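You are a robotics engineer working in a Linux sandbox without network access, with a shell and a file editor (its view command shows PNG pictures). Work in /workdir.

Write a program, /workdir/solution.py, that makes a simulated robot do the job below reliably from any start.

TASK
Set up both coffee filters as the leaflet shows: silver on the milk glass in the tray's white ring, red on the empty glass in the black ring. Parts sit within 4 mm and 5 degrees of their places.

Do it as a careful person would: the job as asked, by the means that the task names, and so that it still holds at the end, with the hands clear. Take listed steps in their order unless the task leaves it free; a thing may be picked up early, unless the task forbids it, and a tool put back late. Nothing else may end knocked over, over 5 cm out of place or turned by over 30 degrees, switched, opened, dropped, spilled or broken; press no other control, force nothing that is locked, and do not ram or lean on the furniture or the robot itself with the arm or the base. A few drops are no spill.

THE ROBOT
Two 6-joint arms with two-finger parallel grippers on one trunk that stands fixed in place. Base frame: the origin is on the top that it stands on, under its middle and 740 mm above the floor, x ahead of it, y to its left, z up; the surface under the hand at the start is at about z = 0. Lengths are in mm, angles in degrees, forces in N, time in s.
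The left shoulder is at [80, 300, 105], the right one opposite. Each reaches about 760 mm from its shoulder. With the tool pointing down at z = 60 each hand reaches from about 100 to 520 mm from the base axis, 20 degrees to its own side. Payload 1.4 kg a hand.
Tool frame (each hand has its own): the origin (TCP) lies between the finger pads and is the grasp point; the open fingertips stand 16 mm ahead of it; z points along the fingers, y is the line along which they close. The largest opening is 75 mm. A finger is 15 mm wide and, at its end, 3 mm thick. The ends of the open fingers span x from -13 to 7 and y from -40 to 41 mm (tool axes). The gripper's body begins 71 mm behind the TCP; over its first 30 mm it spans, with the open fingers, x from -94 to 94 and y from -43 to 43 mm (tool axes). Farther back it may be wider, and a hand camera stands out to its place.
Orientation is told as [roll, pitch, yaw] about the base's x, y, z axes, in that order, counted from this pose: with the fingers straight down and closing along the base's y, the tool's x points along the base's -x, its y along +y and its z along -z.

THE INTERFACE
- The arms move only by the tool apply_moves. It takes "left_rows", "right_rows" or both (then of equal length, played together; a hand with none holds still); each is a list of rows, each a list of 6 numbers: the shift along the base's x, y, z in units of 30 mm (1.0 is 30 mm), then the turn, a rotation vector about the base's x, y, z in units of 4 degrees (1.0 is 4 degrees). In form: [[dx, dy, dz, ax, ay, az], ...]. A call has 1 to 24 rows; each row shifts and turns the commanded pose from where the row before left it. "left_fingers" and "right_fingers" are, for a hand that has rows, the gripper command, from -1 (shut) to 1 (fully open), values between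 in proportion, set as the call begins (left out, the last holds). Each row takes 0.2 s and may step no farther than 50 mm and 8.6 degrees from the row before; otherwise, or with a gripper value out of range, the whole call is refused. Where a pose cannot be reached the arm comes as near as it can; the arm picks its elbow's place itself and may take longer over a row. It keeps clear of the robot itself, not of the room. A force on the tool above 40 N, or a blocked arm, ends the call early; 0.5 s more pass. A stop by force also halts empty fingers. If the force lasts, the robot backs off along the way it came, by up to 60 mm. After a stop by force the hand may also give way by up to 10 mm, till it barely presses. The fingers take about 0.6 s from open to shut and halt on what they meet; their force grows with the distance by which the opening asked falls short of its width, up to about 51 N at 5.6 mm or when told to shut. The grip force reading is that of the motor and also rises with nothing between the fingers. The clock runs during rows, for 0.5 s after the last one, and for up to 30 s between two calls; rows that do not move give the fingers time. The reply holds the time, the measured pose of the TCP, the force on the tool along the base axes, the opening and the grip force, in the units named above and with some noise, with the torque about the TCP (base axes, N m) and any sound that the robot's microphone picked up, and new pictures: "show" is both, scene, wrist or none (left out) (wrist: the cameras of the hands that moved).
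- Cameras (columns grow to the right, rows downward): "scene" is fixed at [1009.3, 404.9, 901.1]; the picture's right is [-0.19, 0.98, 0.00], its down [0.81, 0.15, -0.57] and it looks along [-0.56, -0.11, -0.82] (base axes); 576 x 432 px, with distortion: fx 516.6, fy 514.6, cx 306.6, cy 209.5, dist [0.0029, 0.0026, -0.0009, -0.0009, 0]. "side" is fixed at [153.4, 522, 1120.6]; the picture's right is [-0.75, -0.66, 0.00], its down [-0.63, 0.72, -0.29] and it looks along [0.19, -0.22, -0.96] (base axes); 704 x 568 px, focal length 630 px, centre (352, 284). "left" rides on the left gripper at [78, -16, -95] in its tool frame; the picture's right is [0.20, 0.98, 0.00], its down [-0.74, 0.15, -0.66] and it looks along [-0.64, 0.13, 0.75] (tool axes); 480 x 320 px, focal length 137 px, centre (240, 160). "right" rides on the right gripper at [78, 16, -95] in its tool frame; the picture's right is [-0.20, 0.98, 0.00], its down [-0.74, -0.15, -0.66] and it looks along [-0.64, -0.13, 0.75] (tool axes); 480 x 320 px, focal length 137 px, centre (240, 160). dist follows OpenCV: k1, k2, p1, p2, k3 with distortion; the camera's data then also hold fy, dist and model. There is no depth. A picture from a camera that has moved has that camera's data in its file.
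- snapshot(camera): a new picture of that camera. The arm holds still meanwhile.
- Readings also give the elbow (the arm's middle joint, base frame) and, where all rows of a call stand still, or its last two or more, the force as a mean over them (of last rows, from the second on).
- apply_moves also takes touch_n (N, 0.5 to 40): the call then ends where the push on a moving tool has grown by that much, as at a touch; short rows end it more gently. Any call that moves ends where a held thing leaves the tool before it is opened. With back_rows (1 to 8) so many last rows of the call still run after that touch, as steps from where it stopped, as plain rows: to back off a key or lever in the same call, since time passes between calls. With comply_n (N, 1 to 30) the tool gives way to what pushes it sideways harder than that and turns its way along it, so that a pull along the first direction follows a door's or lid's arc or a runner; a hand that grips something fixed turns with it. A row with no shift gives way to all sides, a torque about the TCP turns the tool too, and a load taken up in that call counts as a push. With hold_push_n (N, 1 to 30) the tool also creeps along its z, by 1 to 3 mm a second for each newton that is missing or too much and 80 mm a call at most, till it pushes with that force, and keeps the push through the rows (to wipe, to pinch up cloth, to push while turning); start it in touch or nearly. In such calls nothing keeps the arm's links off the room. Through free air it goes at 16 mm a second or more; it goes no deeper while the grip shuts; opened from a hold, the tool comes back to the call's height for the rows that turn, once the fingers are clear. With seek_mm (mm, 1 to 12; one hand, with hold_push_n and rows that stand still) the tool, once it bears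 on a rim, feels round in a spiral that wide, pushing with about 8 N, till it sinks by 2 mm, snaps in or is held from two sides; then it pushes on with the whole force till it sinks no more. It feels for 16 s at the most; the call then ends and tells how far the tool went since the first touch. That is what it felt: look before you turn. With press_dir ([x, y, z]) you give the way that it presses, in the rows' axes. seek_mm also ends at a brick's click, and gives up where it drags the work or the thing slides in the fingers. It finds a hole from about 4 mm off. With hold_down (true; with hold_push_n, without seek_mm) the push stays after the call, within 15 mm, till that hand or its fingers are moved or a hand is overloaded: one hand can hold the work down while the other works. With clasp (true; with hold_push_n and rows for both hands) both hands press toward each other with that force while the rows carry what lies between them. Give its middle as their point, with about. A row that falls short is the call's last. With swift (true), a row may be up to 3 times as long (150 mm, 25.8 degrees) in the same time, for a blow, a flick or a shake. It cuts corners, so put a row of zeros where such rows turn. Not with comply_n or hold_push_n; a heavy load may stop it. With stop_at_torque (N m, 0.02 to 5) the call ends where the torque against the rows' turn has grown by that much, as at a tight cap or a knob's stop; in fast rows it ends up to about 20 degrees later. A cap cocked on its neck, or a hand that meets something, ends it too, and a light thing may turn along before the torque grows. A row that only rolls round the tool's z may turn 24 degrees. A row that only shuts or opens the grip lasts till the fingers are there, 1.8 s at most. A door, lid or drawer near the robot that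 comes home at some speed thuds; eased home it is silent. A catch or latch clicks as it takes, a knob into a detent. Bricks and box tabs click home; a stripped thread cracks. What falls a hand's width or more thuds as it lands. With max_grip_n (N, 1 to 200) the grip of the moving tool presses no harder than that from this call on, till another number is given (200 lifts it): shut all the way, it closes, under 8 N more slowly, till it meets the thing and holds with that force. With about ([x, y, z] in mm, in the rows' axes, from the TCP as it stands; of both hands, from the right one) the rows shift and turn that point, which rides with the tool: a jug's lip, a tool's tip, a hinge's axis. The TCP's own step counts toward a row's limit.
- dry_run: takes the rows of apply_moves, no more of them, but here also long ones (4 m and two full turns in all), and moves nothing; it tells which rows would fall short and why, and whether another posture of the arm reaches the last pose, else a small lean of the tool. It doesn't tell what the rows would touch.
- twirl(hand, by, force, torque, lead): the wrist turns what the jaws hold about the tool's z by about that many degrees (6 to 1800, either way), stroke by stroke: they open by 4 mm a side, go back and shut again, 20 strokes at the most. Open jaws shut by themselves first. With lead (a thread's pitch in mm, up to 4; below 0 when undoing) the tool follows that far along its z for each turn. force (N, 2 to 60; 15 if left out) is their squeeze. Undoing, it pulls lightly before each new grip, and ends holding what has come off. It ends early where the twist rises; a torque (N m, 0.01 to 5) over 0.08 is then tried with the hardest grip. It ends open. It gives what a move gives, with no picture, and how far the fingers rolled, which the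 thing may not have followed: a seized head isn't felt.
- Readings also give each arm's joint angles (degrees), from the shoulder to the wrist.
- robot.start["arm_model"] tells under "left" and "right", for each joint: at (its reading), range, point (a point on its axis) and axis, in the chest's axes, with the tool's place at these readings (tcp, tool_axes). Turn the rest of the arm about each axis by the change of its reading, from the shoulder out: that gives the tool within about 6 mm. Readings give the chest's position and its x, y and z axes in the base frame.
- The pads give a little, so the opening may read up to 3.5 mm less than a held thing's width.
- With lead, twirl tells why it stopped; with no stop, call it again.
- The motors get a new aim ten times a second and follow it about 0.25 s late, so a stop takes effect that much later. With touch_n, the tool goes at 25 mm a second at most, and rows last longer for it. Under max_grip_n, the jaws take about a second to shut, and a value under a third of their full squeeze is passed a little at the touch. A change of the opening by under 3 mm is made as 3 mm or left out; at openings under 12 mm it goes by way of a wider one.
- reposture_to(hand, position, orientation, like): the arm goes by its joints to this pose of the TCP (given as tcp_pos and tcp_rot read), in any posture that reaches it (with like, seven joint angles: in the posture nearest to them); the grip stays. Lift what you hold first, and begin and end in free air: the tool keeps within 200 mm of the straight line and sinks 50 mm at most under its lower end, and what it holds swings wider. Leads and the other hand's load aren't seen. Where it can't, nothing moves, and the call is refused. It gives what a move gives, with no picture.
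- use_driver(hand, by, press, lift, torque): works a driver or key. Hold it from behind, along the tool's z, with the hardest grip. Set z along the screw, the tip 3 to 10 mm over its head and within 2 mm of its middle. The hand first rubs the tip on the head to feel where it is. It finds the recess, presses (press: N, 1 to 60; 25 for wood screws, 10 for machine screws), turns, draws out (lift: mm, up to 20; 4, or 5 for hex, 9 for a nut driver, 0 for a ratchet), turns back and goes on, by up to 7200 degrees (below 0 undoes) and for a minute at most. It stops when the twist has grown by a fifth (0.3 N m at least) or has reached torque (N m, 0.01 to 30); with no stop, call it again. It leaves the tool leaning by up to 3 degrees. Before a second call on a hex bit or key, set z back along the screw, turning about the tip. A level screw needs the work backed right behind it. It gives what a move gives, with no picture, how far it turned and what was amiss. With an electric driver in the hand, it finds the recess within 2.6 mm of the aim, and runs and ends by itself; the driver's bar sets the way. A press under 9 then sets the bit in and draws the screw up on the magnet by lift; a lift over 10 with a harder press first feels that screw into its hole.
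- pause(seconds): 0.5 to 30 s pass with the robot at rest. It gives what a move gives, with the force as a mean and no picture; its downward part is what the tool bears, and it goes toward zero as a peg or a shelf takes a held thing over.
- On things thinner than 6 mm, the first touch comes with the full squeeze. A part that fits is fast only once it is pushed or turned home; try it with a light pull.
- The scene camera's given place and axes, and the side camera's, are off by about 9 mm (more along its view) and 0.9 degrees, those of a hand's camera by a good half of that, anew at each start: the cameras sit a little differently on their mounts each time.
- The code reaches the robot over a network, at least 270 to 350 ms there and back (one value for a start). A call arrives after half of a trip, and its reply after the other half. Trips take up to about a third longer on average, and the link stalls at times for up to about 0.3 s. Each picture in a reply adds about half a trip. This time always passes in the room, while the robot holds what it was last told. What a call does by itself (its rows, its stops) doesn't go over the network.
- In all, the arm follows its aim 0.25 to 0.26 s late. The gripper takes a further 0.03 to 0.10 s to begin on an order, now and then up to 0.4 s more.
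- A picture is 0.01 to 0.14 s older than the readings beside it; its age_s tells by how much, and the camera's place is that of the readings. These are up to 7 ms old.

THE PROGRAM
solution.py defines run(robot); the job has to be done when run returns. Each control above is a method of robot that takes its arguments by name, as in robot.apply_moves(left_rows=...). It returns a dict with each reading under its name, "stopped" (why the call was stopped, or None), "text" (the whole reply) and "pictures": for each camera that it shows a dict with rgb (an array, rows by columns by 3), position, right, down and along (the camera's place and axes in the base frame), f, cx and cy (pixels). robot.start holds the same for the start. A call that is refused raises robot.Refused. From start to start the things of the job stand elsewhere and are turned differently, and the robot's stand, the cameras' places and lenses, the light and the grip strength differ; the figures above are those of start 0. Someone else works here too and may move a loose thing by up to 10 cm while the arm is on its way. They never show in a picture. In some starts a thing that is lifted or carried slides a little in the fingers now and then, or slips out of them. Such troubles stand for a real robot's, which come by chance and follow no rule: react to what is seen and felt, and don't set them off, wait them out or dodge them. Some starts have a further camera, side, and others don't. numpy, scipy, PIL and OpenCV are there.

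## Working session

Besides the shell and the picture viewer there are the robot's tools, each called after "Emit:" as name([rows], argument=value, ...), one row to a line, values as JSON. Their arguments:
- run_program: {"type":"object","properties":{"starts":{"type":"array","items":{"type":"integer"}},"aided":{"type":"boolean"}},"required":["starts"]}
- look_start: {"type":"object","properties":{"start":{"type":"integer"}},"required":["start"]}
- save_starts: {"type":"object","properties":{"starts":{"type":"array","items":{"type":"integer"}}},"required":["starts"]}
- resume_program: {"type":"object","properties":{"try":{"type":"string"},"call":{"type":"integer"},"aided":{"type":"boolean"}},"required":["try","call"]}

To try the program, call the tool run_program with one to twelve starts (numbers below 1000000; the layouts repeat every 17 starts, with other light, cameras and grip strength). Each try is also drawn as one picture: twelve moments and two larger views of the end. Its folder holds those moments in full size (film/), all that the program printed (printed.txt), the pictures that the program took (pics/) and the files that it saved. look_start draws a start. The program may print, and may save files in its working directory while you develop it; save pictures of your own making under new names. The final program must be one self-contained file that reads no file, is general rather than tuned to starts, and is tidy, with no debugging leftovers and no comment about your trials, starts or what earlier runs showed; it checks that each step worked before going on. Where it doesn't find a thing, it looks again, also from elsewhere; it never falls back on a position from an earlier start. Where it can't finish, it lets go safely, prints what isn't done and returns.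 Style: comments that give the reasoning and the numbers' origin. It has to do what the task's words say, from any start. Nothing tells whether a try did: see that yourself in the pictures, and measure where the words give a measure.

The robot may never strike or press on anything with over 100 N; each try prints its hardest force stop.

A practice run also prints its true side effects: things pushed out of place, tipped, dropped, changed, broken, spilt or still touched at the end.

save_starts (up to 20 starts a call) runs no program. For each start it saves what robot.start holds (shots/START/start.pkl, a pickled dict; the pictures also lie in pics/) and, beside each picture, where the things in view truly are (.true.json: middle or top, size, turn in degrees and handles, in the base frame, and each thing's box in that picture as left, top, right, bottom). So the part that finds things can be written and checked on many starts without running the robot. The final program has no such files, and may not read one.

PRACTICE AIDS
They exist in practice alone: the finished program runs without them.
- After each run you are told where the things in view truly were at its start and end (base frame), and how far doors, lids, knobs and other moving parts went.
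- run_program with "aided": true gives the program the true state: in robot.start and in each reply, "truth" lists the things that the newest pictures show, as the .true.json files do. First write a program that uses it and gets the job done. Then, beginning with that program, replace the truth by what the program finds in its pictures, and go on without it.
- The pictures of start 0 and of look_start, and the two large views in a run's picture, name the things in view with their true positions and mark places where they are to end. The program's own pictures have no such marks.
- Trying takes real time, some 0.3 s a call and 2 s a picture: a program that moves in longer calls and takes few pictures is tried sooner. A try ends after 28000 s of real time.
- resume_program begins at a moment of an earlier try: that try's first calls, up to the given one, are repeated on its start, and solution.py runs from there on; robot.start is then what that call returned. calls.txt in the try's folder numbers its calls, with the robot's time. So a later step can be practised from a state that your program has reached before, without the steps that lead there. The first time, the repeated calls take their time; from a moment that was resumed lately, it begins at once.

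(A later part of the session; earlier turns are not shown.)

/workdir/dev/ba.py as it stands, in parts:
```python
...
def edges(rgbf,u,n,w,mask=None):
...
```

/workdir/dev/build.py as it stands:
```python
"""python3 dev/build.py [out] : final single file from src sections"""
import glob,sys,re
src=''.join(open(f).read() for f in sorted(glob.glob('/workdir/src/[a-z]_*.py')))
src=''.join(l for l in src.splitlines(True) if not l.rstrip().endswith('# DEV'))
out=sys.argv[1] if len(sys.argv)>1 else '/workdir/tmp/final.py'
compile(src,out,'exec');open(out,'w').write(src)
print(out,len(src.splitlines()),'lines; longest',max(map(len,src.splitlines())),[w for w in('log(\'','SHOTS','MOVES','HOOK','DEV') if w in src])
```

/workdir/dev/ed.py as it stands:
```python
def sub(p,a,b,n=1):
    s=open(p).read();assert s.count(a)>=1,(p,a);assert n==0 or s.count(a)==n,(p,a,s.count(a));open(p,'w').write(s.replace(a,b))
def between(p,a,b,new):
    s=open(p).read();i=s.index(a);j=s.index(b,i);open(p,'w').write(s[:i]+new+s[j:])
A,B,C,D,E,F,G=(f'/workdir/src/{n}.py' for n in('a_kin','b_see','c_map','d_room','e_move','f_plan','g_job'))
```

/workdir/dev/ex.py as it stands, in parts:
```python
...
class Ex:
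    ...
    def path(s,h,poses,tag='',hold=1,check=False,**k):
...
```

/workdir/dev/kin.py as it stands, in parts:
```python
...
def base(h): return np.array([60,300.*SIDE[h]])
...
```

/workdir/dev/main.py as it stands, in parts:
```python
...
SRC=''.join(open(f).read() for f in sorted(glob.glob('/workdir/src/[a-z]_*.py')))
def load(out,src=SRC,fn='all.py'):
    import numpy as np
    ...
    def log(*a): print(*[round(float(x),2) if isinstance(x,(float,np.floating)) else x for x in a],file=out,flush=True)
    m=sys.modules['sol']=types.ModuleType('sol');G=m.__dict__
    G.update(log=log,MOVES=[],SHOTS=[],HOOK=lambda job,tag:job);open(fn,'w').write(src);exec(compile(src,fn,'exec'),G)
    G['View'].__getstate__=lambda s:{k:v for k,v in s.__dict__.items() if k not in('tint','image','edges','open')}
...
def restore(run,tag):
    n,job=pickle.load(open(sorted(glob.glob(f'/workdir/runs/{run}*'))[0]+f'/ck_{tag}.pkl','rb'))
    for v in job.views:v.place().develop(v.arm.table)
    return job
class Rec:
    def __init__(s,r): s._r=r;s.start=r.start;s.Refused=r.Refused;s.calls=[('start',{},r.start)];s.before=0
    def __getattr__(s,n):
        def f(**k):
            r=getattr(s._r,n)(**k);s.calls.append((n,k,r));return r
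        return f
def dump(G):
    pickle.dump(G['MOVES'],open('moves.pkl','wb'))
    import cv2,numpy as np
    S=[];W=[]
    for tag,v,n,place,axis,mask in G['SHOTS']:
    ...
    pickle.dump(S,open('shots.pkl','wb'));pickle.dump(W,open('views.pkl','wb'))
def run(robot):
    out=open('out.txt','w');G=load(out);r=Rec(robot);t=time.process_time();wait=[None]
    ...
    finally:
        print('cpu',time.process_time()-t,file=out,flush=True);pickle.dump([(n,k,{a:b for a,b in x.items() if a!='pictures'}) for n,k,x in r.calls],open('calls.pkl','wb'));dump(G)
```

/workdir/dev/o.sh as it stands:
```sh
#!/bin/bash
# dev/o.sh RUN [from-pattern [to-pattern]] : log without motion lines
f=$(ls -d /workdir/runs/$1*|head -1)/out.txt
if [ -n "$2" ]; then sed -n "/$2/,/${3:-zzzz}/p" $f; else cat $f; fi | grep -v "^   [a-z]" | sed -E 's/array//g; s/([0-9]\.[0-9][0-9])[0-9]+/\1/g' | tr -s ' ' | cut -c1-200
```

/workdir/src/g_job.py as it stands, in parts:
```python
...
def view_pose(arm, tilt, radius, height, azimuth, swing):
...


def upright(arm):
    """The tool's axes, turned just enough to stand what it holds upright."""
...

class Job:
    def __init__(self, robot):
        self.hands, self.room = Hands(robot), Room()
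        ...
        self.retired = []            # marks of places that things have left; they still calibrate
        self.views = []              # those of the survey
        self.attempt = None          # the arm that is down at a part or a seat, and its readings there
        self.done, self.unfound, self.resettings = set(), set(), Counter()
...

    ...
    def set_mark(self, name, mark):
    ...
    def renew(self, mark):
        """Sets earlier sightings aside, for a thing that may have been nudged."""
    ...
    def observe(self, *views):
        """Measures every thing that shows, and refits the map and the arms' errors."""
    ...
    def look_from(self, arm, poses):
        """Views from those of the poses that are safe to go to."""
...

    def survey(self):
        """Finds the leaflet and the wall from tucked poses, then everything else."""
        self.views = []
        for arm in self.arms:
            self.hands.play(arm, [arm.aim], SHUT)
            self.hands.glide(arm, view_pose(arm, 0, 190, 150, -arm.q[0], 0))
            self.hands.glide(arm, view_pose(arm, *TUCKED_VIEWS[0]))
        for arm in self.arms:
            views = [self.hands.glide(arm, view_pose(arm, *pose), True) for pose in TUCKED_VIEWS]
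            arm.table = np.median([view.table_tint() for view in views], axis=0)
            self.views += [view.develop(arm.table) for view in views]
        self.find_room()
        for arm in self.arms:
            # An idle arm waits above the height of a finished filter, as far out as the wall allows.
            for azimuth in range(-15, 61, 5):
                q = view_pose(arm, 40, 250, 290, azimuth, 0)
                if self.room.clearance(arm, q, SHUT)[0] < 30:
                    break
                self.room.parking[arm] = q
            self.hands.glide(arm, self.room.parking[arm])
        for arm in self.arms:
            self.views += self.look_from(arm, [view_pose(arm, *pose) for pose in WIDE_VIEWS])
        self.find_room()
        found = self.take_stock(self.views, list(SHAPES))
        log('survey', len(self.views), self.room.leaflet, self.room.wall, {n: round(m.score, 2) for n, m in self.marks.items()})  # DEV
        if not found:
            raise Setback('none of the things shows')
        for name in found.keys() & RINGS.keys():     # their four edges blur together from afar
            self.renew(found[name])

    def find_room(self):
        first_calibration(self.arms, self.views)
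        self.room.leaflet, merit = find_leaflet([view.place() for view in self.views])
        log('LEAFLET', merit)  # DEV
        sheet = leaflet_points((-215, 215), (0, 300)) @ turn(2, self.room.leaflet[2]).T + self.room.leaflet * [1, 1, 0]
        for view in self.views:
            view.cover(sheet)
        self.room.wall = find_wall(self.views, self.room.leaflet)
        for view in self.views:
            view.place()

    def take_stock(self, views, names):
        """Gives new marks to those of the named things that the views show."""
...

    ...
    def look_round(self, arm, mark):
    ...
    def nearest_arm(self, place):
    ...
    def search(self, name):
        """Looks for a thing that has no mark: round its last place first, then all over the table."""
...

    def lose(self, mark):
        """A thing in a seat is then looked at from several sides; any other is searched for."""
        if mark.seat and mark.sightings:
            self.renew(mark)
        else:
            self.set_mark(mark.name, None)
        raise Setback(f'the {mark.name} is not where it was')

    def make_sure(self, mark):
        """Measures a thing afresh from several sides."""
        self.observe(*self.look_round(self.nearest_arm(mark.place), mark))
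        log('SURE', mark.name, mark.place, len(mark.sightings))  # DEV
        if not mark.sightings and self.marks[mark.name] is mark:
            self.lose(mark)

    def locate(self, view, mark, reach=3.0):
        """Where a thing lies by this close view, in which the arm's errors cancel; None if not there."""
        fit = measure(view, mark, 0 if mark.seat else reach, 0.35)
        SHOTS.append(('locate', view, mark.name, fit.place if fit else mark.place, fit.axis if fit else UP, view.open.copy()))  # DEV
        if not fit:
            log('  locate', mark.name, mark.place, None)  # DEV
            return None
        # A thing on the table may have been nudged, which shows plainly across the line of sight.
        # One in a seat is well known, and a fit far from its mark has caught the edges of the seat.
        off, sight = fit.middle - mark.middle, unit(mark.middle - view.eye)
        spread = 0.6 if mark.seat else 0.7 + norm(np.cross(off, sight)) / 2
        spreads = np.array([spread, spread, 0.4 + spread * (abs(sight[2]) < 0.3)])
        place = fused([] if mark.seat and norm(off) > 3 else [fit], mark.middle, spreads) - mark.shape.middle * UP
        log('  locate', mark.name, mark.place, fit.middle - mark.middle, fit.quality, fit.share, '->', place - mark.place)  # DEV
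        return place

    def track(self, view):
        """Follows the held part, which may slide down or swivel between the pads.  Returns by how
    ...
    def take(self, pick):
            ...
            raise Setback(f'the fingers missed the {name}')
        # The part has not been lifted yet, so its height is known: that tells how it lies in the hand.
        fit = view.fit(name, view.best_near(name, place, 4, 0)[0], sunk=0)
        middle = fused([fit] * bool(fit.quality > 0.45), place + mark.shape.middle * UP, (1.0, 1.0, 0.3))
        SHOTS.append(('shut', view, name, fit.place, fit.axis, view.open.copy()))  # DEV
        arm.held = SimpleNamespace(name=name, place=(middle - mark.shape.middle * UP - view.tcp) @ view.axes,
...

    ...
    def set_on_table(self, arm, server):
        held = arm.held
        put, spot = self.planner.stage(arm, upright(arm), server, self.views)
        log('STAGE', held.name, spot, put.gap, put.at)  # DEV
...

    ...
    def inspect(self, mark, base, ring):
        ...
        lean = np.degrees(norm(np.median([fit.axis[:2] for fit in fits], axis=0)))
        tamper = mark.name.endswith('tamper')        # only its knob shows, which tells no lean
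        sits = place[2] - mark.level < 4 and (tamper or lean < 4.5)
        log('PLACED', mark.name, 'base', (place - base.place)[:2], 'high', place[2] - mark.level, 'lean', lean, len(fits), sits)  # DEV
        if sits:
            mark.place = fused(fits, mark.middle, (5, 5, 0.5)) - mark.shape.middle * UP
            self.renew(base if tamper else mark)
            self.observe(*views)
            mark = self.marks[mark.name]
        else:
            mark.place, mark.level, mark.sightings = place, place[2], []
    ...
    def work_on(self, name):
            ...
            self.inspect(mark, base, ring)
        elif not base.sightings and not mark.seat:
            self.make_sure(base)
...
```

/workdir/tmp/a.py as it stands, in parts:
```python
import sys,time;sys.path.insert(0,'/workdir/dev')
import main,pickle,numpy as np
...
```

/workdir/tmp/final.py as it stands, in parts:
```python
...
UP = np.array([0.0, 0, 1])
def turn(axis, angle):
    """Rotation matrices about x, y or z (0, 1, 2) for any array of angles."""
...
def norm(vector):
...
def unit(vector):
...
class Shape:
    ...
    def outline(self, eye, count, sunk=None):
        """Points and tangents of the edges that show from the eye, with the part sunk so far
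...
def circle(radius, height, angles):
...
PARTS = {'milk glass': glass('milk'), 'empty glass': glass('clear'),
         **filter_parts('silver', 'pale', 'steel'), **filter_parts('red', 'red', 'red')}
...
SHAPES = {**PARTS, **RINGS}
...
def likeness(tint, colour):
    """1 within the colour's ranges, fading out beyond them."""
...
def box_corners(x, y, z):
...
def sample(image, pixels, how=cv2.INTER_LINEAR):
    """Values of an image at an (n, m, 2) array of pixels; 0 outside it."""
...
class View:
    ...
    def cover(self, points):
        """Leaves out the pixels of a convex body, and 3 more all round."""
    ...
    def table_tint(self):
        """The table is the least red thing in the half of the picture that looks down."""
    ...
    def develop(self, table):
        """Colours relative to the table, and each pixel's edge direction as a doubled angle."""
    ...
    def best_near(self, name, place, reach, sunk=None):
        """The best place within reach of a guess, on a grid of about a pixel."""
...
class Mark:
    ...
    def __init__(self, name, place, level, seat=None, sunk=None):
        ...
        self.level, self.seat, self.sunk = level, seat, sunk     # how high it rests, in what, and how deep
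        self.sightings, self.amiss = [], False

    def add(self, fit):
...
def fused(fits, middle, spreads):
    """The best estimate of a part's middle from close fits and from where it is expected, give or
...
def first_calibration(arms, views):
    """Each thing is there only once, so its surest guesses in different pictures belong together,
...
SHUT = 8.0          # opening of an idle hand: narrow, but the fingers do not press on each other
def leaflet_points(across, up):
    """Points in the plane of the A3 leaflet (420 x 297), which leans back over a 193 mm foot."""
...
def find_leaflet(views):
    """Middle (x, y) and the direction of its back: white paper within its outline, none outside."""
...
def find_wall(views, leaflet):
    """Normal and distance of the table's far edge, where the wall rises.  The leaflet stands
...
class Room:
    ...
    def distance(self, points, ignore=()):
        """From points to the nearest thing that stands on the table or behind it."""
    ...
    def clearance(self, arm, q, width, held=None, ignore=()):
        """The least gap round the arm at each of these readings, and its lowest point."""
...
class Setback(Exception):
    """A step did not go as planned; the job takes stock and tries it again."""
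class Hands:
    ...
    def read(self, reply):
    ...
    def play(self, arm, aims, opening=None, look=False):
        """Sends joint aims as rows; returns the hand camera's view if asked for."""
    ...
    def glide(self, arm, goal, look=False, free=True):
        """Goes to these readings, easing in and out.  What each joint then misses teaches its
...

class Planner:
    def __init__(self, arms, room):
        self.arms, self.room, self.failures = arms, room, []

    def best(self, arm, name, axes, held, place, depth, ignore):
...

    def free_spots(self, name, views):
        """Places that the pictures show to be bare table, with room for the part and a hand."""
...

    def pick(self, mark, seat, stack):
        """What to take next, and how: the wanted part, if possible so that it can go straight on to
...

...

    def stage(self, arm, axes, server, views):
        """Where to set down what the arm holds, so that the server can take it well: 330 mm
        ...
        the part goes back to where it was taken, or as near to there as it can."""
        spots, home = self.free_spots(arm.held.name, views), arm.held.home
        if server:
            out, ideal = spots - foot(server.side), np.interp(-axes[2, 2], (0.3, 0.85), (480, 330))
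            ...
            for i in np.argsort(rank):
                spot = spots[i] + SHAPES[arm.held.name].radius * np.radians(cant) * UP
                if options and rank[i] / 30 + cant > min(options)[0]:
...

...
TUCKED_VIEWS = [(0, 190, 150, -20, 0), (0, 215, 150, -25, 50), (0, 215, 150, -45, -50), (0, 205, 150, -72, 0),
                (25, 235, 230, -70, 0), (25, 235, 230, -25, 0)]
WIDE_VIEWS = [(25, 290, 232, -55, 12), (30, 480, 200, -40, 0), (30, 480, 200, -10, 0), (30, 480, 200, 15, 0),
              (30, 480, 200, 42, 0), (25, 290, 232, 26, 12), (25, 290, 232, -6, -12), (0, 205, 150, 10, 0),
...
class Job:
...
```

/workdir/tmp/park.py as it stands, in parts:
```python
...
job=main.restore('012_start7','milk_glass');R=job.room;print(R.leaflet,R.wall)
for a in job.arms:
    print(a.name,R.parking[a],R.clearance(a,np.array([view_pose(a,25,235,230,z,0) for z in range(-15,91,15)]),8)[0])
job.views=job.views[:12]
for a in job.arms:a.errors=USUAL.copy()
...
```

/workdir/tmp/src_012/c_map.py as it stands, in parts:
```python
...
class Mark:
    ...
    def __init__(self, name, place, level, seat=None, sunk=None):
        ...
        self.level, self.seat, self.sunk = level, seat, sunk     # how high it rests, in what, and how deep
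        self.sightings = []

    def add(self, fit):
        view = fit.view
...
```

View /workdir/tmp/m.png

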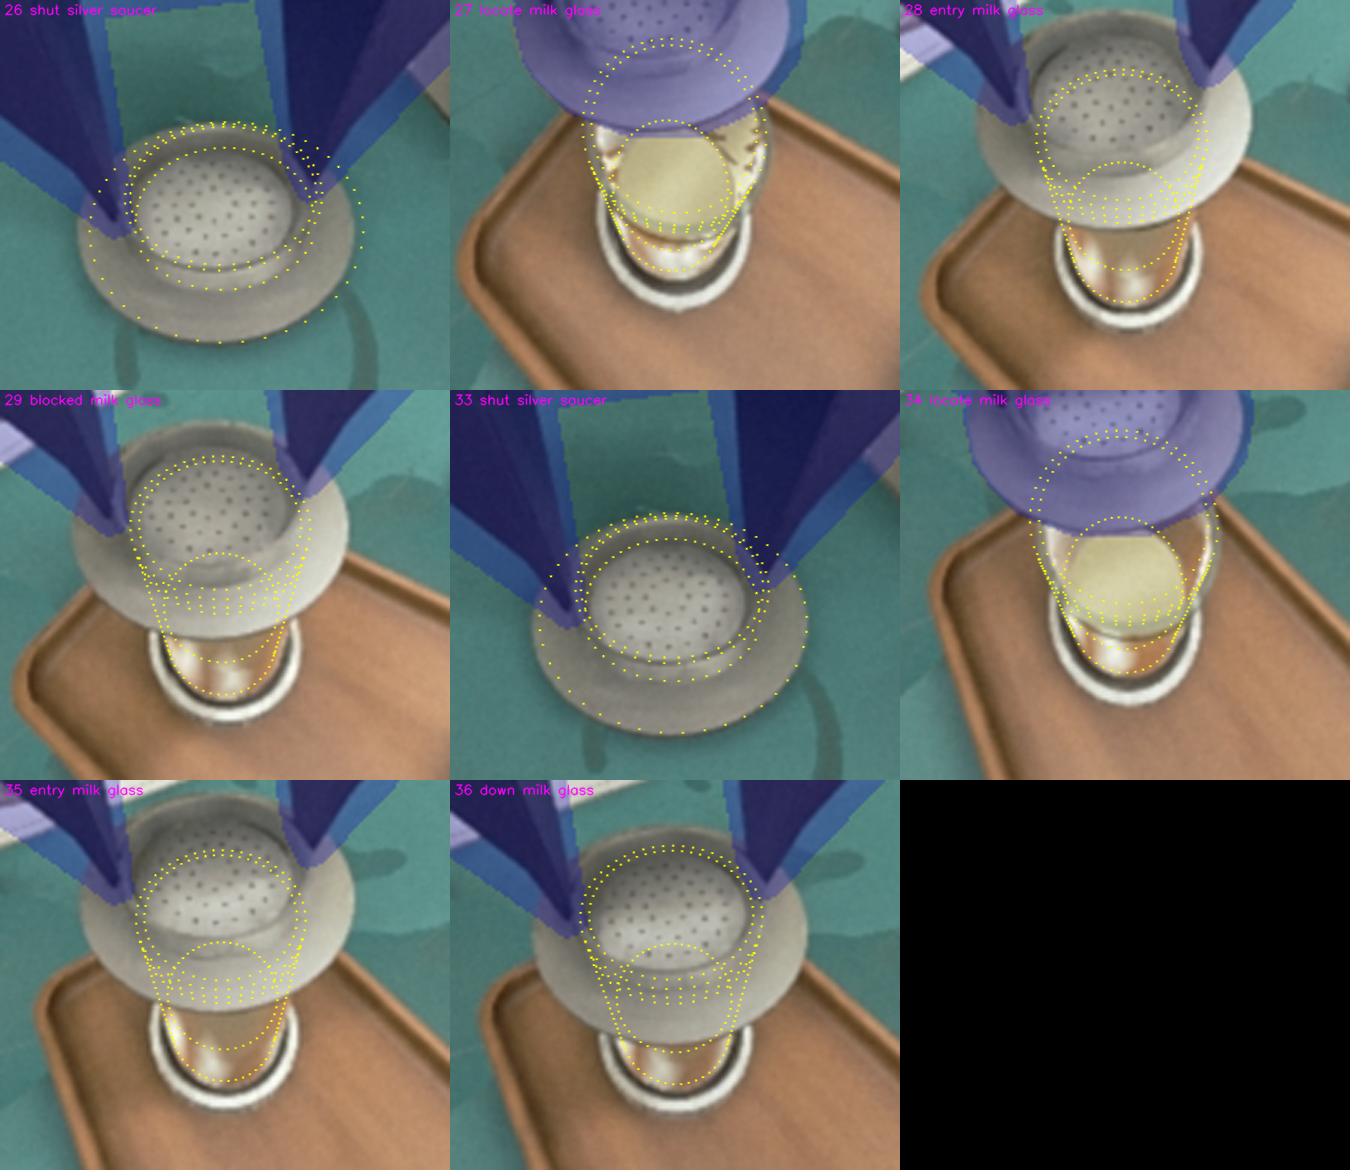

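```bash
cd /workdir; cat > tmp/h.py <<'EOF'
import glob,re,numpy as np
for f in sorted(glob.glob('/workdir/runs/01[68]*/out.txt')):
    L=[];arm=None
    for l in open(f):
        m=re.match(r'MOUNT (\w+) (\w+) [\d.]+ (\w+) tilt ([\d.]+) (\d+)',l)
        if m:cur=m.groups()
        if l.startswith('  held'):
            v=np.array(re.search(r'\[(.*?)\]',l).group(1).split(),float)
            if cur[4]=='0':L.append(f'{cur[2][0].upper()}{cur[0][0]}{cur[1][:2]}{v[1]:+.1f}')
    print(f.split('/')[3][4:],' '.join(L))
EOF
python3 tmp/h.py; sed -n 1,40p dev/lib.py | cut -c1-200
```

```text
start0 Lsli+0.0 Lmgl-0.6 Legl+0.2 Lssa-0.4 Lrsa-0.1 Lsch+1.1 Lrch-0.0 Lsta+0.1 Lrta+0.2 Lsli-0.4 Lrli+0.1
start2 Rmgl-0.1 Regl-0.1 Rssa+0.1 Rrsa-0.1 Rsch+0.3 Rrch+0.9 Rsta-0.2 Rrta+0.2 Rsli+0.3 Rrli+0.1
start3 Rmgl-1.0 Regl+0.2 Lssa+1.1 Rssa+0.0 Rrsa-0.2 Rsch-0.9 Rrch-0.4 Rsta-0.6 Rsta-0.3 Rrta-0.2 Rsli-0.1 Rrli-0.3
start5 Rrch+0.5 Rmgl+0.6 Regl+0.4 Rssa-0.1 Rrsa-0.2 Rsch-0.3 Rrch+0.2 Rsta-0.2 Lrta-0.1 Rrta-0.2 Rsli+0.0 Rrli-0.3
start10 Rrch+0.5 Rmgl+0.1 Regl+0.5 Rssa-2.3 Rssa-1.3 Rrsa+0.1 Rsch-0.3 Rrch+0.1 Rsta-0.1 Rrta-0.0 Rsli+0.1 Rrli+0.2
start11 Rrli-0.3 Rmgl+0.3 Regl+0.2 Rssa-0.0 Rrsa-0.2 Rsch-0.7 Rrch-0.1 Rsta-0.6 Rrta-0.1 Rsli-0.1 Rrli-0.1
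start12 Rmgl+0.7 Regl+0.2 Rssa+0.3 Rrsa+0.1 Rsch+0.2 Rrch+0.3 Rsta-0.3 Lrta+1.8 Rrta+0.3 Rsli-0.1 Rsli+0.6 Rsli+0.1 Rrli+0.4
start13 Rmgl+0.4 Regl+0.2 Lssa-0.1 Rrsa+0.1 Lsch-0.8 Rrch-0.2 Rsta-0.9 Rrta-0.0 Rsli-0.2 Rrli+0.2
start14 Rmgl-0.7 Legl-0.2 Lssa+1.4 Lrsa+0.1 Lsch-0.1 Lsch-0.1 Lrch+0.2
start16 Lmgl+0.2 Legl-0.2 Lssa+0.3 Lrsa-0.1 Lsch+0.2 Rrch-0.5
start8 Lsch-2.3 Legl-0.5 Lmgl-0.2 Legl+0.2 Lssa-0.1 Lrsa-0.0 Lsch+0.3
import glob,sys,pickle,time
exec(compile(''.join(open(f).read() for f in sorted(glob.glob('/workdir/src/[a-z]_*.py'))),'/workdir/tmp/all.py','exec'))
open('/workdir/tmp/all.py','w').write(''.join(open(f).read() for f in sorted(glob.glob('/workdir/src/[a-z]_*.py'))))
np.set_printoptions(precision=2,suppress=True,linewidth=200)
def rpy(r): return turn(2,r[2])@turn(1,r[1])@turn(0,r[0])@DOWN
def truth_places(truth):
    O={}
    for t in truth:
        n=t['name'].replace(' filter','');c=np.array(t['centre'][:2]+[0.])
        if n=='coffee tray':
            u=turn(2,t['yaw'])[:,0];O['white ring']=c-u*62+UP*TRAY_FLOOR;O['black ring']=c+u*62+UP*TRAY_FLOOR
        elif n!='leaflet':O[n]=c
    return O
def old_views(run):
    L=pickle.load(open(f'/workdir/runs/{run}/log.pkl','rb'));arms={h:Arm(h) for h in SIDE};V=[];T={}
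    for tag,k,r in L:
        for t in r.get('truth',[]) or []:T.setdefault(t['name'],t)
        if tag!='view' or r.get('stopped'):continue
        for h,p in r.get('pictures',{}).items():
            a=arms[h];a.q=inverse(a.side,np.array(r[h+'_tcp_pos']),rpy(r[h+'_tcp_rot']));a.aim=inverse(a.side,*k['cmd'][h]);a.width=r[h+'_width']
            V.append(View(a,p))
    for a in arms.values():
        a.table=np.median([v.table_tint() for v in V if v.arm is a],axis=0)
    return arms,[v.develop(v.arm.table) for v in V],T
def draw(v,items,scale=2,mask=True):
    im=v.rgb[:,:,::-1].copy()
    if mask: im[v.open<.5]=im[v.open<.5]//2+np.uint8([60,0,0])
    im=cv2.resize(im,None,fx=scale,fy=scale,interpolation=cv2.INTER_CUBIC);lab=[]
    for n,place,axis,text in items:
        F=frame_about(axis);P,_=SHAPES[n].outline((v.eye-place)@F,48);u=(v.pixels(place+P@F.T)+.5)*scale-.5
        for a in u.clip(-999,9999):cv2.circle(im,(int(a[0]*16),int(a[1]*16)),8,(0,255,255),-1,cv2.LINE_AA,shift=4)
        lab.append((u.mean(0),text))
    im=im[::-1,::-1].copy()
    for u,t in lab:cv2.putText(im,t,(int(im.shape[1]-u[0]),int(im.shape[0]-u[1]+25)),0,.4,(255,0,255),1,cv2.LINE_AA)
    return im
def sheet(ims,cols,fn='/workdir/tmp/m.png'):
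    ims=list(ims)+[0*ims[0]]*(-len(ims)%cols);cv2.imwrite(fn,np.vstack([np.hstack(ims[i:i+cols]) for i in range(0,len(ims),cols)]))
def align(A,B):
    "2-D rigid map A->B"
    A=np.array(A)[:,:2];B=np.array(B)[:,:2];w=np.ones(len(A))
```

```bash
cd /workdir; cat > tmp/h.py <<'EOF'
import glob,re,numpy as np,collections
D=collections.defaultdict(list);P=collections.defaultdict(list)
for f in sorted(glob.glob('/workdir/runs/01[568]*/out.txt')):
    for l in open(f):
        m=re.match(r'  locate (\w+ \w+) \[(.*?)\] \[(.*?)\] ([\d.]+) ([\d.]+) -> \[(.*?)\]',l)
        if m:
            p,o,c=(np.array(m.group(i).split(),float) for i in(2,3,6))
            D[m.group(1),'seat' if p[2]>5 else 'table'].append((np.hypot(*c[:2]),float(m.group(4))))
        m=re.match(r'PLACED (\w+ \w+) base \[(.*?)\] high (\S+) lean (\S+) (\d)',l)
        if m:P[m.group(1)].append((np.hypot(*np.array(m.group(2).split(),float)),float(m.group(3)),float(m.group(4)),int(m.group(5))))
for k in sorted(D,key=lambda k:k[::-1]):
    a=np.array(D[k]);print(k,len(a),'corr',np.percentile(a[:,0],[50,85,100]).round(2),'q',np.percentile(a[:,1],[0,15,50]).round(2))
for k in P:
    a=np.array(P[k]);print(k,len(a),'off',np.percentile(a[:,0],[50,85,100]).round(2),'high',a[:,1].min(),a[:,1].max(),'lean',a[:,2].max(),'n',a[:,3].min())
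EOF
python3 tmp/h.py;  sed -n '/CK milk/,/CK empty/p' runs/018_start10/out.txt | grep -E "inspect|PLACED|RING" | cut -c1-120
```

```text
('black ring', 'seat') 13 corr [0.72 1.4  4.01] q [0.79 0.84 0.87]
('empty glass', 'seat') 13 corr [0.35 0.57 1.06] q [0.63 0.75 0.77]
('milk glass', 'seat') 14 corr [0.35 1.09 2.09] q [0.49 0.56 0.68]
('red chamber', 'seat') 20 corr [0.43 0.75 0.85] q [0.66 0.75 0.84]
('red saucer', 'seat') 11 corr [0.29 0.54 0.69] q [0.71 0.74 0.77]
('silver chamber', 'seat') 20 corr [0.4 0.6 1. ] q [0.64 0.67 0.74]
('silver saucer', 'seat') 13 corr [0.34 0.65 0.78] q [0.64 0.68 0.7 ]
('white ring', 'seat') 13 corr [0.55 1.09 2.66] q [0.92 0.93 0.95]
('empty glass', 'table') 28 corr [0.3  0.66 2.67] q [0.48 0.7  0.78]
('milk glass', 'table') 28 corr [0.32 0.71 1.3 ] q [0.57 0.66 0.74]
('red chamber', 'table') 28 corr [0.38 0.69 2.44] q [0.63 0.9  0.95]
('red lid', 'table') 24 corr [0.37 0.59 0.99] q [0.8  0.9  0.94]
('red saucer', 'table') 26 corr [0.35 0.69 1.19] q [0.71 0.76 0.82]
('red tamper', 'table') 28 corr [0.39 0.56 0.84] q [0.57 0.92 0.96]
('silver chamber', 'table') 30 corr [0.36 0.72 1.48] q [0.7  0.77 0.82]
('silver lid', 'table') 28 corr [0.37 0.62 0.98] q [0.74 0.86 0.92]
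('silver saucer', 'table') 30 corr [0.44 0.99 1.4 ] q [0.6  0.66 0.72]
('silver tamper', 'table') 32 corr [0.59 1.78 8.2 ] q [0.74 0.83 0.92]
milk glass 13 off [0.52 0.93 1.68] high -0.9 0.51 lean 0.43 n 3.0
empty glass 13 off [0.81 1.43 2.57] high -1.89 0.58 lean 0.69 n 4.0
silver saucer 13 off [0.54 0.93 2.73] high -0.93 0.44 lean 0.99 n 3.0
red saucer 13 off [0.52 0.76 1.34] high -1.2 0.35 lean 0.71 n 4.0
silver chamber 13 off [1.01 1.38 2.27] high -0.51 0.57 lean 0.41 n 3.0
red chamber 10 off [1.1  1.96 2.52] high -0.11 1.19 lean 0.4 n 4.0
silver tamper 10 off [0.93 1.22 3.91] high -0.71 2.44 lean 4.91 n 3.0
red tamper 10 off [1.52 2.8  3.4 ] high -0.93 3.5 lean 1.94 n 4.0
silver lid 20 off [0.76 1.27 1.97] high -0.25 0.91 lean 0.9 n 3.0
red lid 10 off [0.6  0.9  1.27] high -0.29 0.81 lean 0.24 n 4.0
  inspect [ 0.57 -0.06  1.16] [-0.24  0.17] 0.64 1.0 145.21
  inspect [0.51 0.42 0.87] [-0.22  0.12] 0.72 1.0 140.47
  inspect [ 0.7  -0.5   1.15] [-0.2  -0.03] 0.71 0.98 134.44
  inspect [0.47 0.47 0.57] [-0.14  0.26] 0.66 1.0 149.36
PLACED milk glass base [0.79 0.15] high 0.51 lean 0.26 4 True
RING [0.89 0.14] 
```

```bash
cd /workdir; cat > tmp/e.py <<'EOF'
import sys; sys.path.insert(0,'/workdir/dev')
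from ed import *
# ---- bare table is worked out once, so the survey's pictures need not be kept
between(F,'    def free_spots(self','    def pick(self','')
sub(F,'''class Planner:
    def __init__(self, arms, room):
        self.arms, self.room, self.failures = arms, room, []
''','''def bare_spots(views, radius):
    """Places within the arms' reach where most pictures show bare table at this radius all round."""
    spots = box_corners(np.arange(100, 701, 25), np.arange(-750, 751, 25), [0])
    around = spots[:, None] + circle(radius, 0, np.arange(0, 360, 45))
    table, seen = np.zeros((2, *around.shape[:2]))
    for view in views:
        pixels = view.pixels(around)
        shown = sample(view.open, pixels) * (norm(around - view.eye) < 600)
        table, seen = table + shown * likeness(sample(view.tint, pixels), 'table'), seen + shown
    return spots[(table > 0.5 * np.maximum(seen, 1)).all(1)]


class Planner:
    def __init__(self, arms, room):
        self.arms, self.room = arms, room
        self.bare = {}               # for each part, the places where the table has room for it
        self.failures = []           # arms and readings at which a grip or an entry has failed
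''')
sub(F,"def stage(self, arm, axes, server, views):","def stage(self, arm, axes, server):")
sub(F,'''        spots, home = self.free_spots(arm.held.name, views), arm.held.home
''','''        spots, home = self.bare[arm.held.name], arm.held.home
        spots = spots[self.room.distance(spots) > home.shape.radius + 30]
''')
sub(F,"SHAPES[arm.held.name].radius * np.radians(cant)","home.shape.radius * np.radians(cant)")
sub(G,"        self.views = []              # those of the survey\n","")
sub(G,"upright(arm), server, self.views)","upright(arm), server)")
between(G,'    def survey(self):','    def take_stock','''    def survey(self):
        """Finds the leaflet and the wall from tucked poses, then everything else."""
        views = []
        for arm in self.arms:
            self.hands.play(arm, [arm.aim], SHUT)
            self.hands.glide(arm, view_pose(arm, 0, 190, 150, -arm.q[0], 0))
            self.hands.glide(arm, view_pose(arm, *TUCKED_VIEWS[0]))
        for arm in self.arms:
            tucked = [self.hands.glide(arm, view_pose(arm, *pose), True) for pose in TUCKED_VIEWS]
            arm.table = np.median([view.table_tint() for view in tucked], axis=0)
            views += [view.develop(arm.table) for view in tucked]
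        self.find_room(views)
        for arm in self.arms:
            # An idle arm waits above the height of a finished filter, as far out as the wall allows.
            for azimuth in range(-15, 61, 5):
                q = view_pose(arm, 40, 250, 290, azimuth, 0)
                if self.room.clearance(arm, q, SHUT)[0] < 30:
                    break
                self.room.parking[arm] = q
            self.hands.glide(arm, self.room.parking[arm])
        for arm in self.arms:
            views += self.look_from(arm, [view_pose(arm, *pose) for pose in WIDE_VIEWS])
        if not self.find_room(views) or not self.take_stock(views, list(SHAPES)):
            raise Setback('the leaflet or the parts do not show')
        log('survey', len(views), self.room.leaflet, self.room.wall, {n: round(m.score, 2) for n, m in self.marks.items()})  # DEV
        self.planner.bare = {name: bare_spots(views, shape.radius + 25) for name, shape in PARTS.items()}

    def find_room(self, views):
        """Places the leaflet and the wall, and tells whether the leaflet showed plainly."""
        first_calibration(self.arms, views)
        leaflet, merit = find_leaflet([view.place() for view in views])
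        log('LEAFLET', merit)  # DEV
        sheet = leaflet_points((-215, 215), (0, 300)) @ turn(2, leaflet[2]).T + leaflet * [1, 1, 0]
        for view in views:           # it hides a stretch of the table's edge
            view.cover(sheet)
        self.room.leaflet, self.room.wall = leaflet, find_wall(views, leaflet)
        for view in views:
            view.place()
        return merit > 0.6           # of 2: one for the paper and one for its edges

''')
# ---- a seat is trusted only after views from several sides
sub(C,"        self.sightings, self.amiss = [], False\n","""        self.sightings = []
        self.checked = self.amiss = False        # measured from several sides; found to sit badly
""")
between(G,'    def lose(self','    def locate(','''    def lose(self, mark):
        """A thing in a seat is then looked at from several sides; any other is searched for."""
        if mark.seat and mark.checked:
            self.renew(mark)
        else:
            self.set_mark(mark.name, None)
        raise Setback(f'the {mark.name} is not where it was')

    def remeasure(self, mark, views):
        """Measures a thing afresh in views from several sides, and returns its new mark."""
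        self.renew(mark)
        self.observe(*views)
        mark = self.marks[mark.name]
        mark.checked = bool(mark.sightings)
        return mark

    def make_sure(self, mark):
        mark = self.remeasure(mark, self.look_round(self.nearest_arm(mark.place), mark))
        log('SURE', mark.name, mark.place, len(mark.sightings))  # DEV
        if not mark.checked:
            self.lose(mark)

''')
sub(G,'''            self.renew(base if tamper else mark)
            self.observe(*views)
            mark = self.marks[mark.name]
''','''            self.remeasure(base if tamper else mark, views)
            mark = self.marks[mark.name]
''')
sub(G,"elif not base.sightings and not mark.seat:","elif not base.checked and not mark.seat:")
sub(G,'''        tamper = mark.name.endswith('tamper')        # only its knob shows, which tells no lean
        sits = place[2] - mark.level < 4 and (tamper or lean < 4.5)
''','''        # Of the tamper only the knob shows, which tells its height roughly and no lean; but once
        # it is inside the chamber its flat disc can only come to lie flat.
        tamper, high = mark.name.endswith('tamper'), place[2] - mark.level
        sits = high < 7 if tamper else high < 4 and lean < 4.5
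''')
between(G,'        # A thing on the table may have been nudged, which','        return place\n','''        # A thing on the table may have been nudged, which shows plainly across the line of sight.
        # One in a seat is known to about 0.6 mm, so a fit farther off has caught the wrong edges.
        off, sight = fit.middle - mark.middle, unit(mark.middle - view.eye)
        across = norm(np.cross(off, sight))
        spread = 0.6 if mark.seat else 0.7 + across / 2
        spreads = np.array([spread, spread, 0.4 + spread * (abs(sight[2]) < 0.3)])
        stray = mark.seat and (across > 1.6 or norm(off) > 3)
        place = fused([] if stray else [fit], mark.middle, spreads) - mark.shape.middle * UP
        log('  locate', mark.name, mark.place, fit.middle - mark.middle, fit.quality, fit.share, '->', place - mark.place)  # DEV
''')
# ---- the pads centre what they hold
between(G,'        # The part has not been lifted yet','        SHOTS.append((\'shut\'','''        # The part has not been lifted yet, so its height is known, and the pads have centred it.
        # With these the picture tells how it lies in the hand.
        place = centred(view, place + part.height * UP, 0) - part.height * UP
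        fit = view.fit(name, view.best_near(name, place, 4 if pick.roll else 0.5, 0)[0], sunk=0)
        middle = fused([fit] * bool(fit.quality > 0.45), place + mark.shape.middle * UP, (1.0, 1.0, 0.3))
        middle = middle if pick.roll else centred(view, middle, 0.4)
''')
sub(G,'''class Job:
''','''def centred(view, point, leeway):
    """The point, moved level until it lies within the leeway of the plane midway between the pads."""
    closing = view.axes[:, 1]
    off = (point - view.tcp) @ closing
    return point - closing * [1, 1, 0] * (off - np.clip(off, -leeway, leeway))


class Job:
''')
M='/workdir/dev/main.py'
sub(M,"G.update(log=log,MOVES=[],SHOTS=[],","G.update(log=log,MOVES=[],SHOTS=Shots(G),")
sub(M,"def load(out","""class Shots(list):
    def __init__(s,G): s.G=G;s.W=[]
    def append(s,t):
        import cv2,numpy as np
        tag,v,n,place,axis,mask=t;G=s.G
        F=G['frame_about'](axis);P,_=G['SHAPES'][n].outline((v.eye-place)@F,48)
        list.append(s,(tag,n,cv2.imencode('.png',v.rgb)[1],np.packbits(mask>.5),v.pixels(place+P@F.T)))
        s.W.append(dict(eye=v.eye,lens=v.lens,tcp=v.tcp,axes=v.axes,f=v.f,centre=v.centre,width=v.width,table=v.arm.table,place=np.array(place),axis=np.array(axis)))
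def load(out""")
between(M,"    import cv2,numpy as np\n    S=[]","def run(robot)","    pickle.dump(list(G['SHOTS']),open('shots.pkl','wb'));pickle.dump(G['SHOTS'].W,open('views.pkl','wb'))\n")
sub(M,"s.calls.append((n,k,r));return r","s.calls.append((n,k,{**r,'pictures':{c:{a:b for a,b in p.items() if a!='rgb'} for c,p in r.get('pictures',{}).items()}}));return r")
sub(M,"s.calls=[('start',{},r.start)]","s.calls=[('start',{},{**r.start,'pictures':{}})]")
sub(M,"[(n,k,{a:b for a,b in x.items() if a!='pictures'}) for n,k,x in r.calls]","r.calls")
sub(M,"print('cpu',time.process_time()-t,","print('cpu',time.process_time()-t,'MB',__import__('resource').getrusage(0).ru_maxrss//1024,")
sub(M,"    for v in job.views:v.place().develop(v.arm.table)\n","    for a in job.arms:\n        if a.held:a.held.view.place(a.held).develop(a.table)\n")
EOF
python3 tmp/e.py && python3 dev/build.py; grep -n "self.views\|free_spots" src/*.py; ls runs/018_start10/pics | sed -n 9,14p; ls runs/018_start10/pics | wc -l; python3 -c "
import pickle;C=pickle.load(open('runs/018_start10/calls.pkl','rb'));print(len(C),sum(k.get('show')=='wrist' for n,k,r in C),[i for i,(n,k,r) in enumerate(C) if k.get('show')=='wrist'][:4])"
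```

```text
/workdir/tmp/final.py 1670 lines; longest 126 []
011_left.json
011_left.png
012_left.json
012_left.png
016_left.json
016_left.png
348
489 170 [8, 9, 11, 12]
```

```bash
cd /workdir; cat > dev/replay.py <<'EOF'
"""python3 dev/replay.py RUN [file] : feeds a run's recorded replies to a built program until its calls differ"""
import sys,glob,pickle,json,cv2,numpy as np,resource,time
class Diverged(BaseException):pass
class Robot:
    class Refused(Exception):pass
    def __init__(s,run):
        s.dir=sorted(glob.glob(f'/workdir/runs/{run}*'))[0];s.C=pickle.load(open(s.dir+'/calls.pkl','rb'));s.start=s.C[0][2];s.i=0
    def apply_moves(s,**k):
        s.i+=1
        if s.i>=len(s.C):raise Diverged
        n,k0,r=s.C[s.i];h=[x for x in k if x.endswith('rows')][0]
        if h not in k0 or np.shape(k[h])!=np.shape(k0[h]) or np.abs(np.array(k[h])-k0[h]).max()>.02 or k['show']!=k0['show']:s.i=10**6+s.i;raise Diverged
        r=dict(r,pictures={})
        if k['show']=='wrist':
            f=f'{s.dir}/pics/{s.i:03d}_{h[:-5]}';r['pictures'][h[:-5]]=dict(json.load(open(f+'.json')),rgb=cv2.imread(f+'.png')[:,:,::-1].copy())
        return r
if __name__=='__main__':
    G={};f=sys.argv[2] if len(sys.argv)>2 else '/workdir/tmp/final.py';exec(compile(open(f).read(),f,'exec'),G);r=Robot(sys.argv[1]);t=time.process_time()
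    try:G['Job'](r).carry_out()
    except Diverged:pass
    print('calls',r.i%10**6,'of',len(r.C),'cpu',round(time.process_time()-t),'MB',resource.getrusage(0).ru_maxrss//1024)
EOF
python3 dev/replay.py 018_start10; grep -v "# DEV$" runs/018_start10/all.py > tmp/old018.py; python3 dev/replay.py 018_start10 tmp/old018.py
```

```text
Traceback (most recent call last):
  File "/workdir/dev/replay.py", line 19, in <module>
    try:G['Job'](r).carry_out()
        ~~~~~~~~~~~~~~~~~~~~~^^
  File "/workdir/tmp/final.py", line 1624, in carry_out
    self.survey()
    ~~~~~~~~~~~^^
  File "/workdir/tmp/final.py", line 1297, in survey
    tucked = [self.hands.glide(arm, view_pose(arm, *pose), True) for pose in TUCKED_VIEWS]
              ~~~~~~~~~~~~~~~~^^^^^^^^^^^^^^^^^^^^^^^^^^^^^^^^^^
  File "/workdir/tmp/final.py", line 945, in glide
    view = self.play(arm, [*(path + bias + way * friction), goal + bias[-1]], look=look)
  File "/workdir/tmp/final.py", line 916, in play
    reply = self.robot.apply_moves(**order, show='wrist' if look else 'none')
  File "/workdir/dev/replay.py", line 15, in apply_moves
    f=f'{s.dir}/pics/{s.i:03d}_{h[:-5]}';r['pictures'][h[:-5]]=dict(json.load(open(f+'.json')),rgb=cv2.imread(f+'.png')[:,:,::-1].copy())
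                                                                              ~~~~^^^^^^^^^^^
FileNotFoundError: [Errno 2] No such file or directory: '/workdir/runs/018_start10/pics/008_left.json'
Traceback (most recent call last):
  File "/workdir/dev/replay.py", line 19, in <module>
    try:G['Job'](r).carry_out()
        ~~~~~~~~~~~~~~~~~~~~~^^
  File "tmp/old018.py", line 1602, in carry_out
    self.survey()
    ~~~~~~~~~~~^^
  File "tmp/old018.py", line 1287, in survey
    views = [self.hands.glide(arm, view_pose(arm, *pose), True) for pose in TUCKED_VIEWS]
             ~~~~~~~~~~~~~~~~^^^^^^^^^^^^^^^^^^^^^^^^^^^^^^^^^^
  File "tmp/old018.py", line 944, in glide
    view = self.play(arm, [*(path + bias + way * friction), goal + bias[-1]], look=look)
  File "tmp/old018.py", line 915, in play
    reply = self.robot.apply_moves(**order, show='wrist' if look else 'none')
  File "/workdir/dev/replay.py", line 15, in apply_moves
    f=f'{s.dir}/pics/{s.i:03d}_{h[:-5]}';r['pictures'][h[:-5]]=dict(json.load(open(f+'.json')),rgb=cv2.imread(f+'.png')[:,:,::-1].copy())
                                                                              ~~~~^^^^^^^^^^^
FileNotFoundError: [Errno 2] No such file or directory: '/workdir/runs/018_start10/pics/008_left.json'
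```

```bash
cd /workdir; ls runs/018_start10/pics | grep png | sed -n 1,30p | tr '\n' ' '; python3 -c "
import pickle;C=pickle.load(open('runs/018_start10/calls.pkl','rb'));print([i for i,(n,k,r) in enumerate(C) if k.get('show')=='wrist'][:26])"
```

```text
000_left.png 000_right.png 000_scene.png 000_side.png 011_left.png 012_left.png 016_left.png 017_left.png 019_left.png 020_left.png 022_right.png 023_right.png 027_right.png 029_right.png 030_right.png 032_right.png 038_left.png 039_left.png 042_left.png 044_left.png 051_right.png 052_right.png 054_right.png 055_right.png 057_right.png 058_right.png 060_right.png 061_right.png 063_right.png 065_right.png [8, 9, 11, 12, 13, 14, 15, 16, 18, 19, 20, 21, 25, 26, 28, 29, 34, 35, 36, 37, 38, 39, 40, 41, 42, 44]
```

```bash
cd /workdir; python3 - <<'EOF'
import sys; sys.path.insert(0,'/workdir/dev')
from ed import *
R='/workdir/dev/replay.py'
sub(R,"s.i=0\n","s.i=0\n        s.P=sorted((f[:-4] for f in glob.glob(s.dir+'/pics/*.png') if '/000_' not in f),key=lambda f:int(f.split('/')[-1].split('_')[0]))\n")
sub(R,"f=f'{s.dir}/pics/{s.i:03d}_{h[:-5]}';","f=s.P.pop(0);")
EOF
python3 dev/replay.py 018_start10 & python3 dev/replay.py 018_start10 tmp/old018.py; wait
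```

```text
calls 73 of 489 cpu 43 MB 374
calls 73 of 489 cpu 44 MB 373
```

```bash
cd /workdir
cat > dev/sum.sh <<'EOF'
#!/bin/bash
# dev/sum.sh RUNNO : notable lines of all starts of a run
for d in /workdir/runs/$1_start*; do echo "== $(basename $d)"; /workdir/dev/o.sh $(basename $d) | grep -E "^(SETBACK|STOP|MOVED|SEARCH|SLIPPED|STAGE|look_from|cpu|Traceback)|AMISS|track" | cut -c1-${2:-110}; done
EOF
chmod +x dev/sum.sh; sed -i 's|f=$(ls -d /workdir/runs/$1\*.head -1)|f=$(ls -d /workdir/runs/$1 /workdir/runs/$1* 2>/dev/null\|head -1)|' dev/o.sh; head -3 dev/o.sh | tail -1; rm -rf runs/018_start8 runs/018_start14
```

```text
f=$(ls -d /workdir/runs/$1 /workdir/runs/$1* 2>/dev/null|head -1)/out.txt
```

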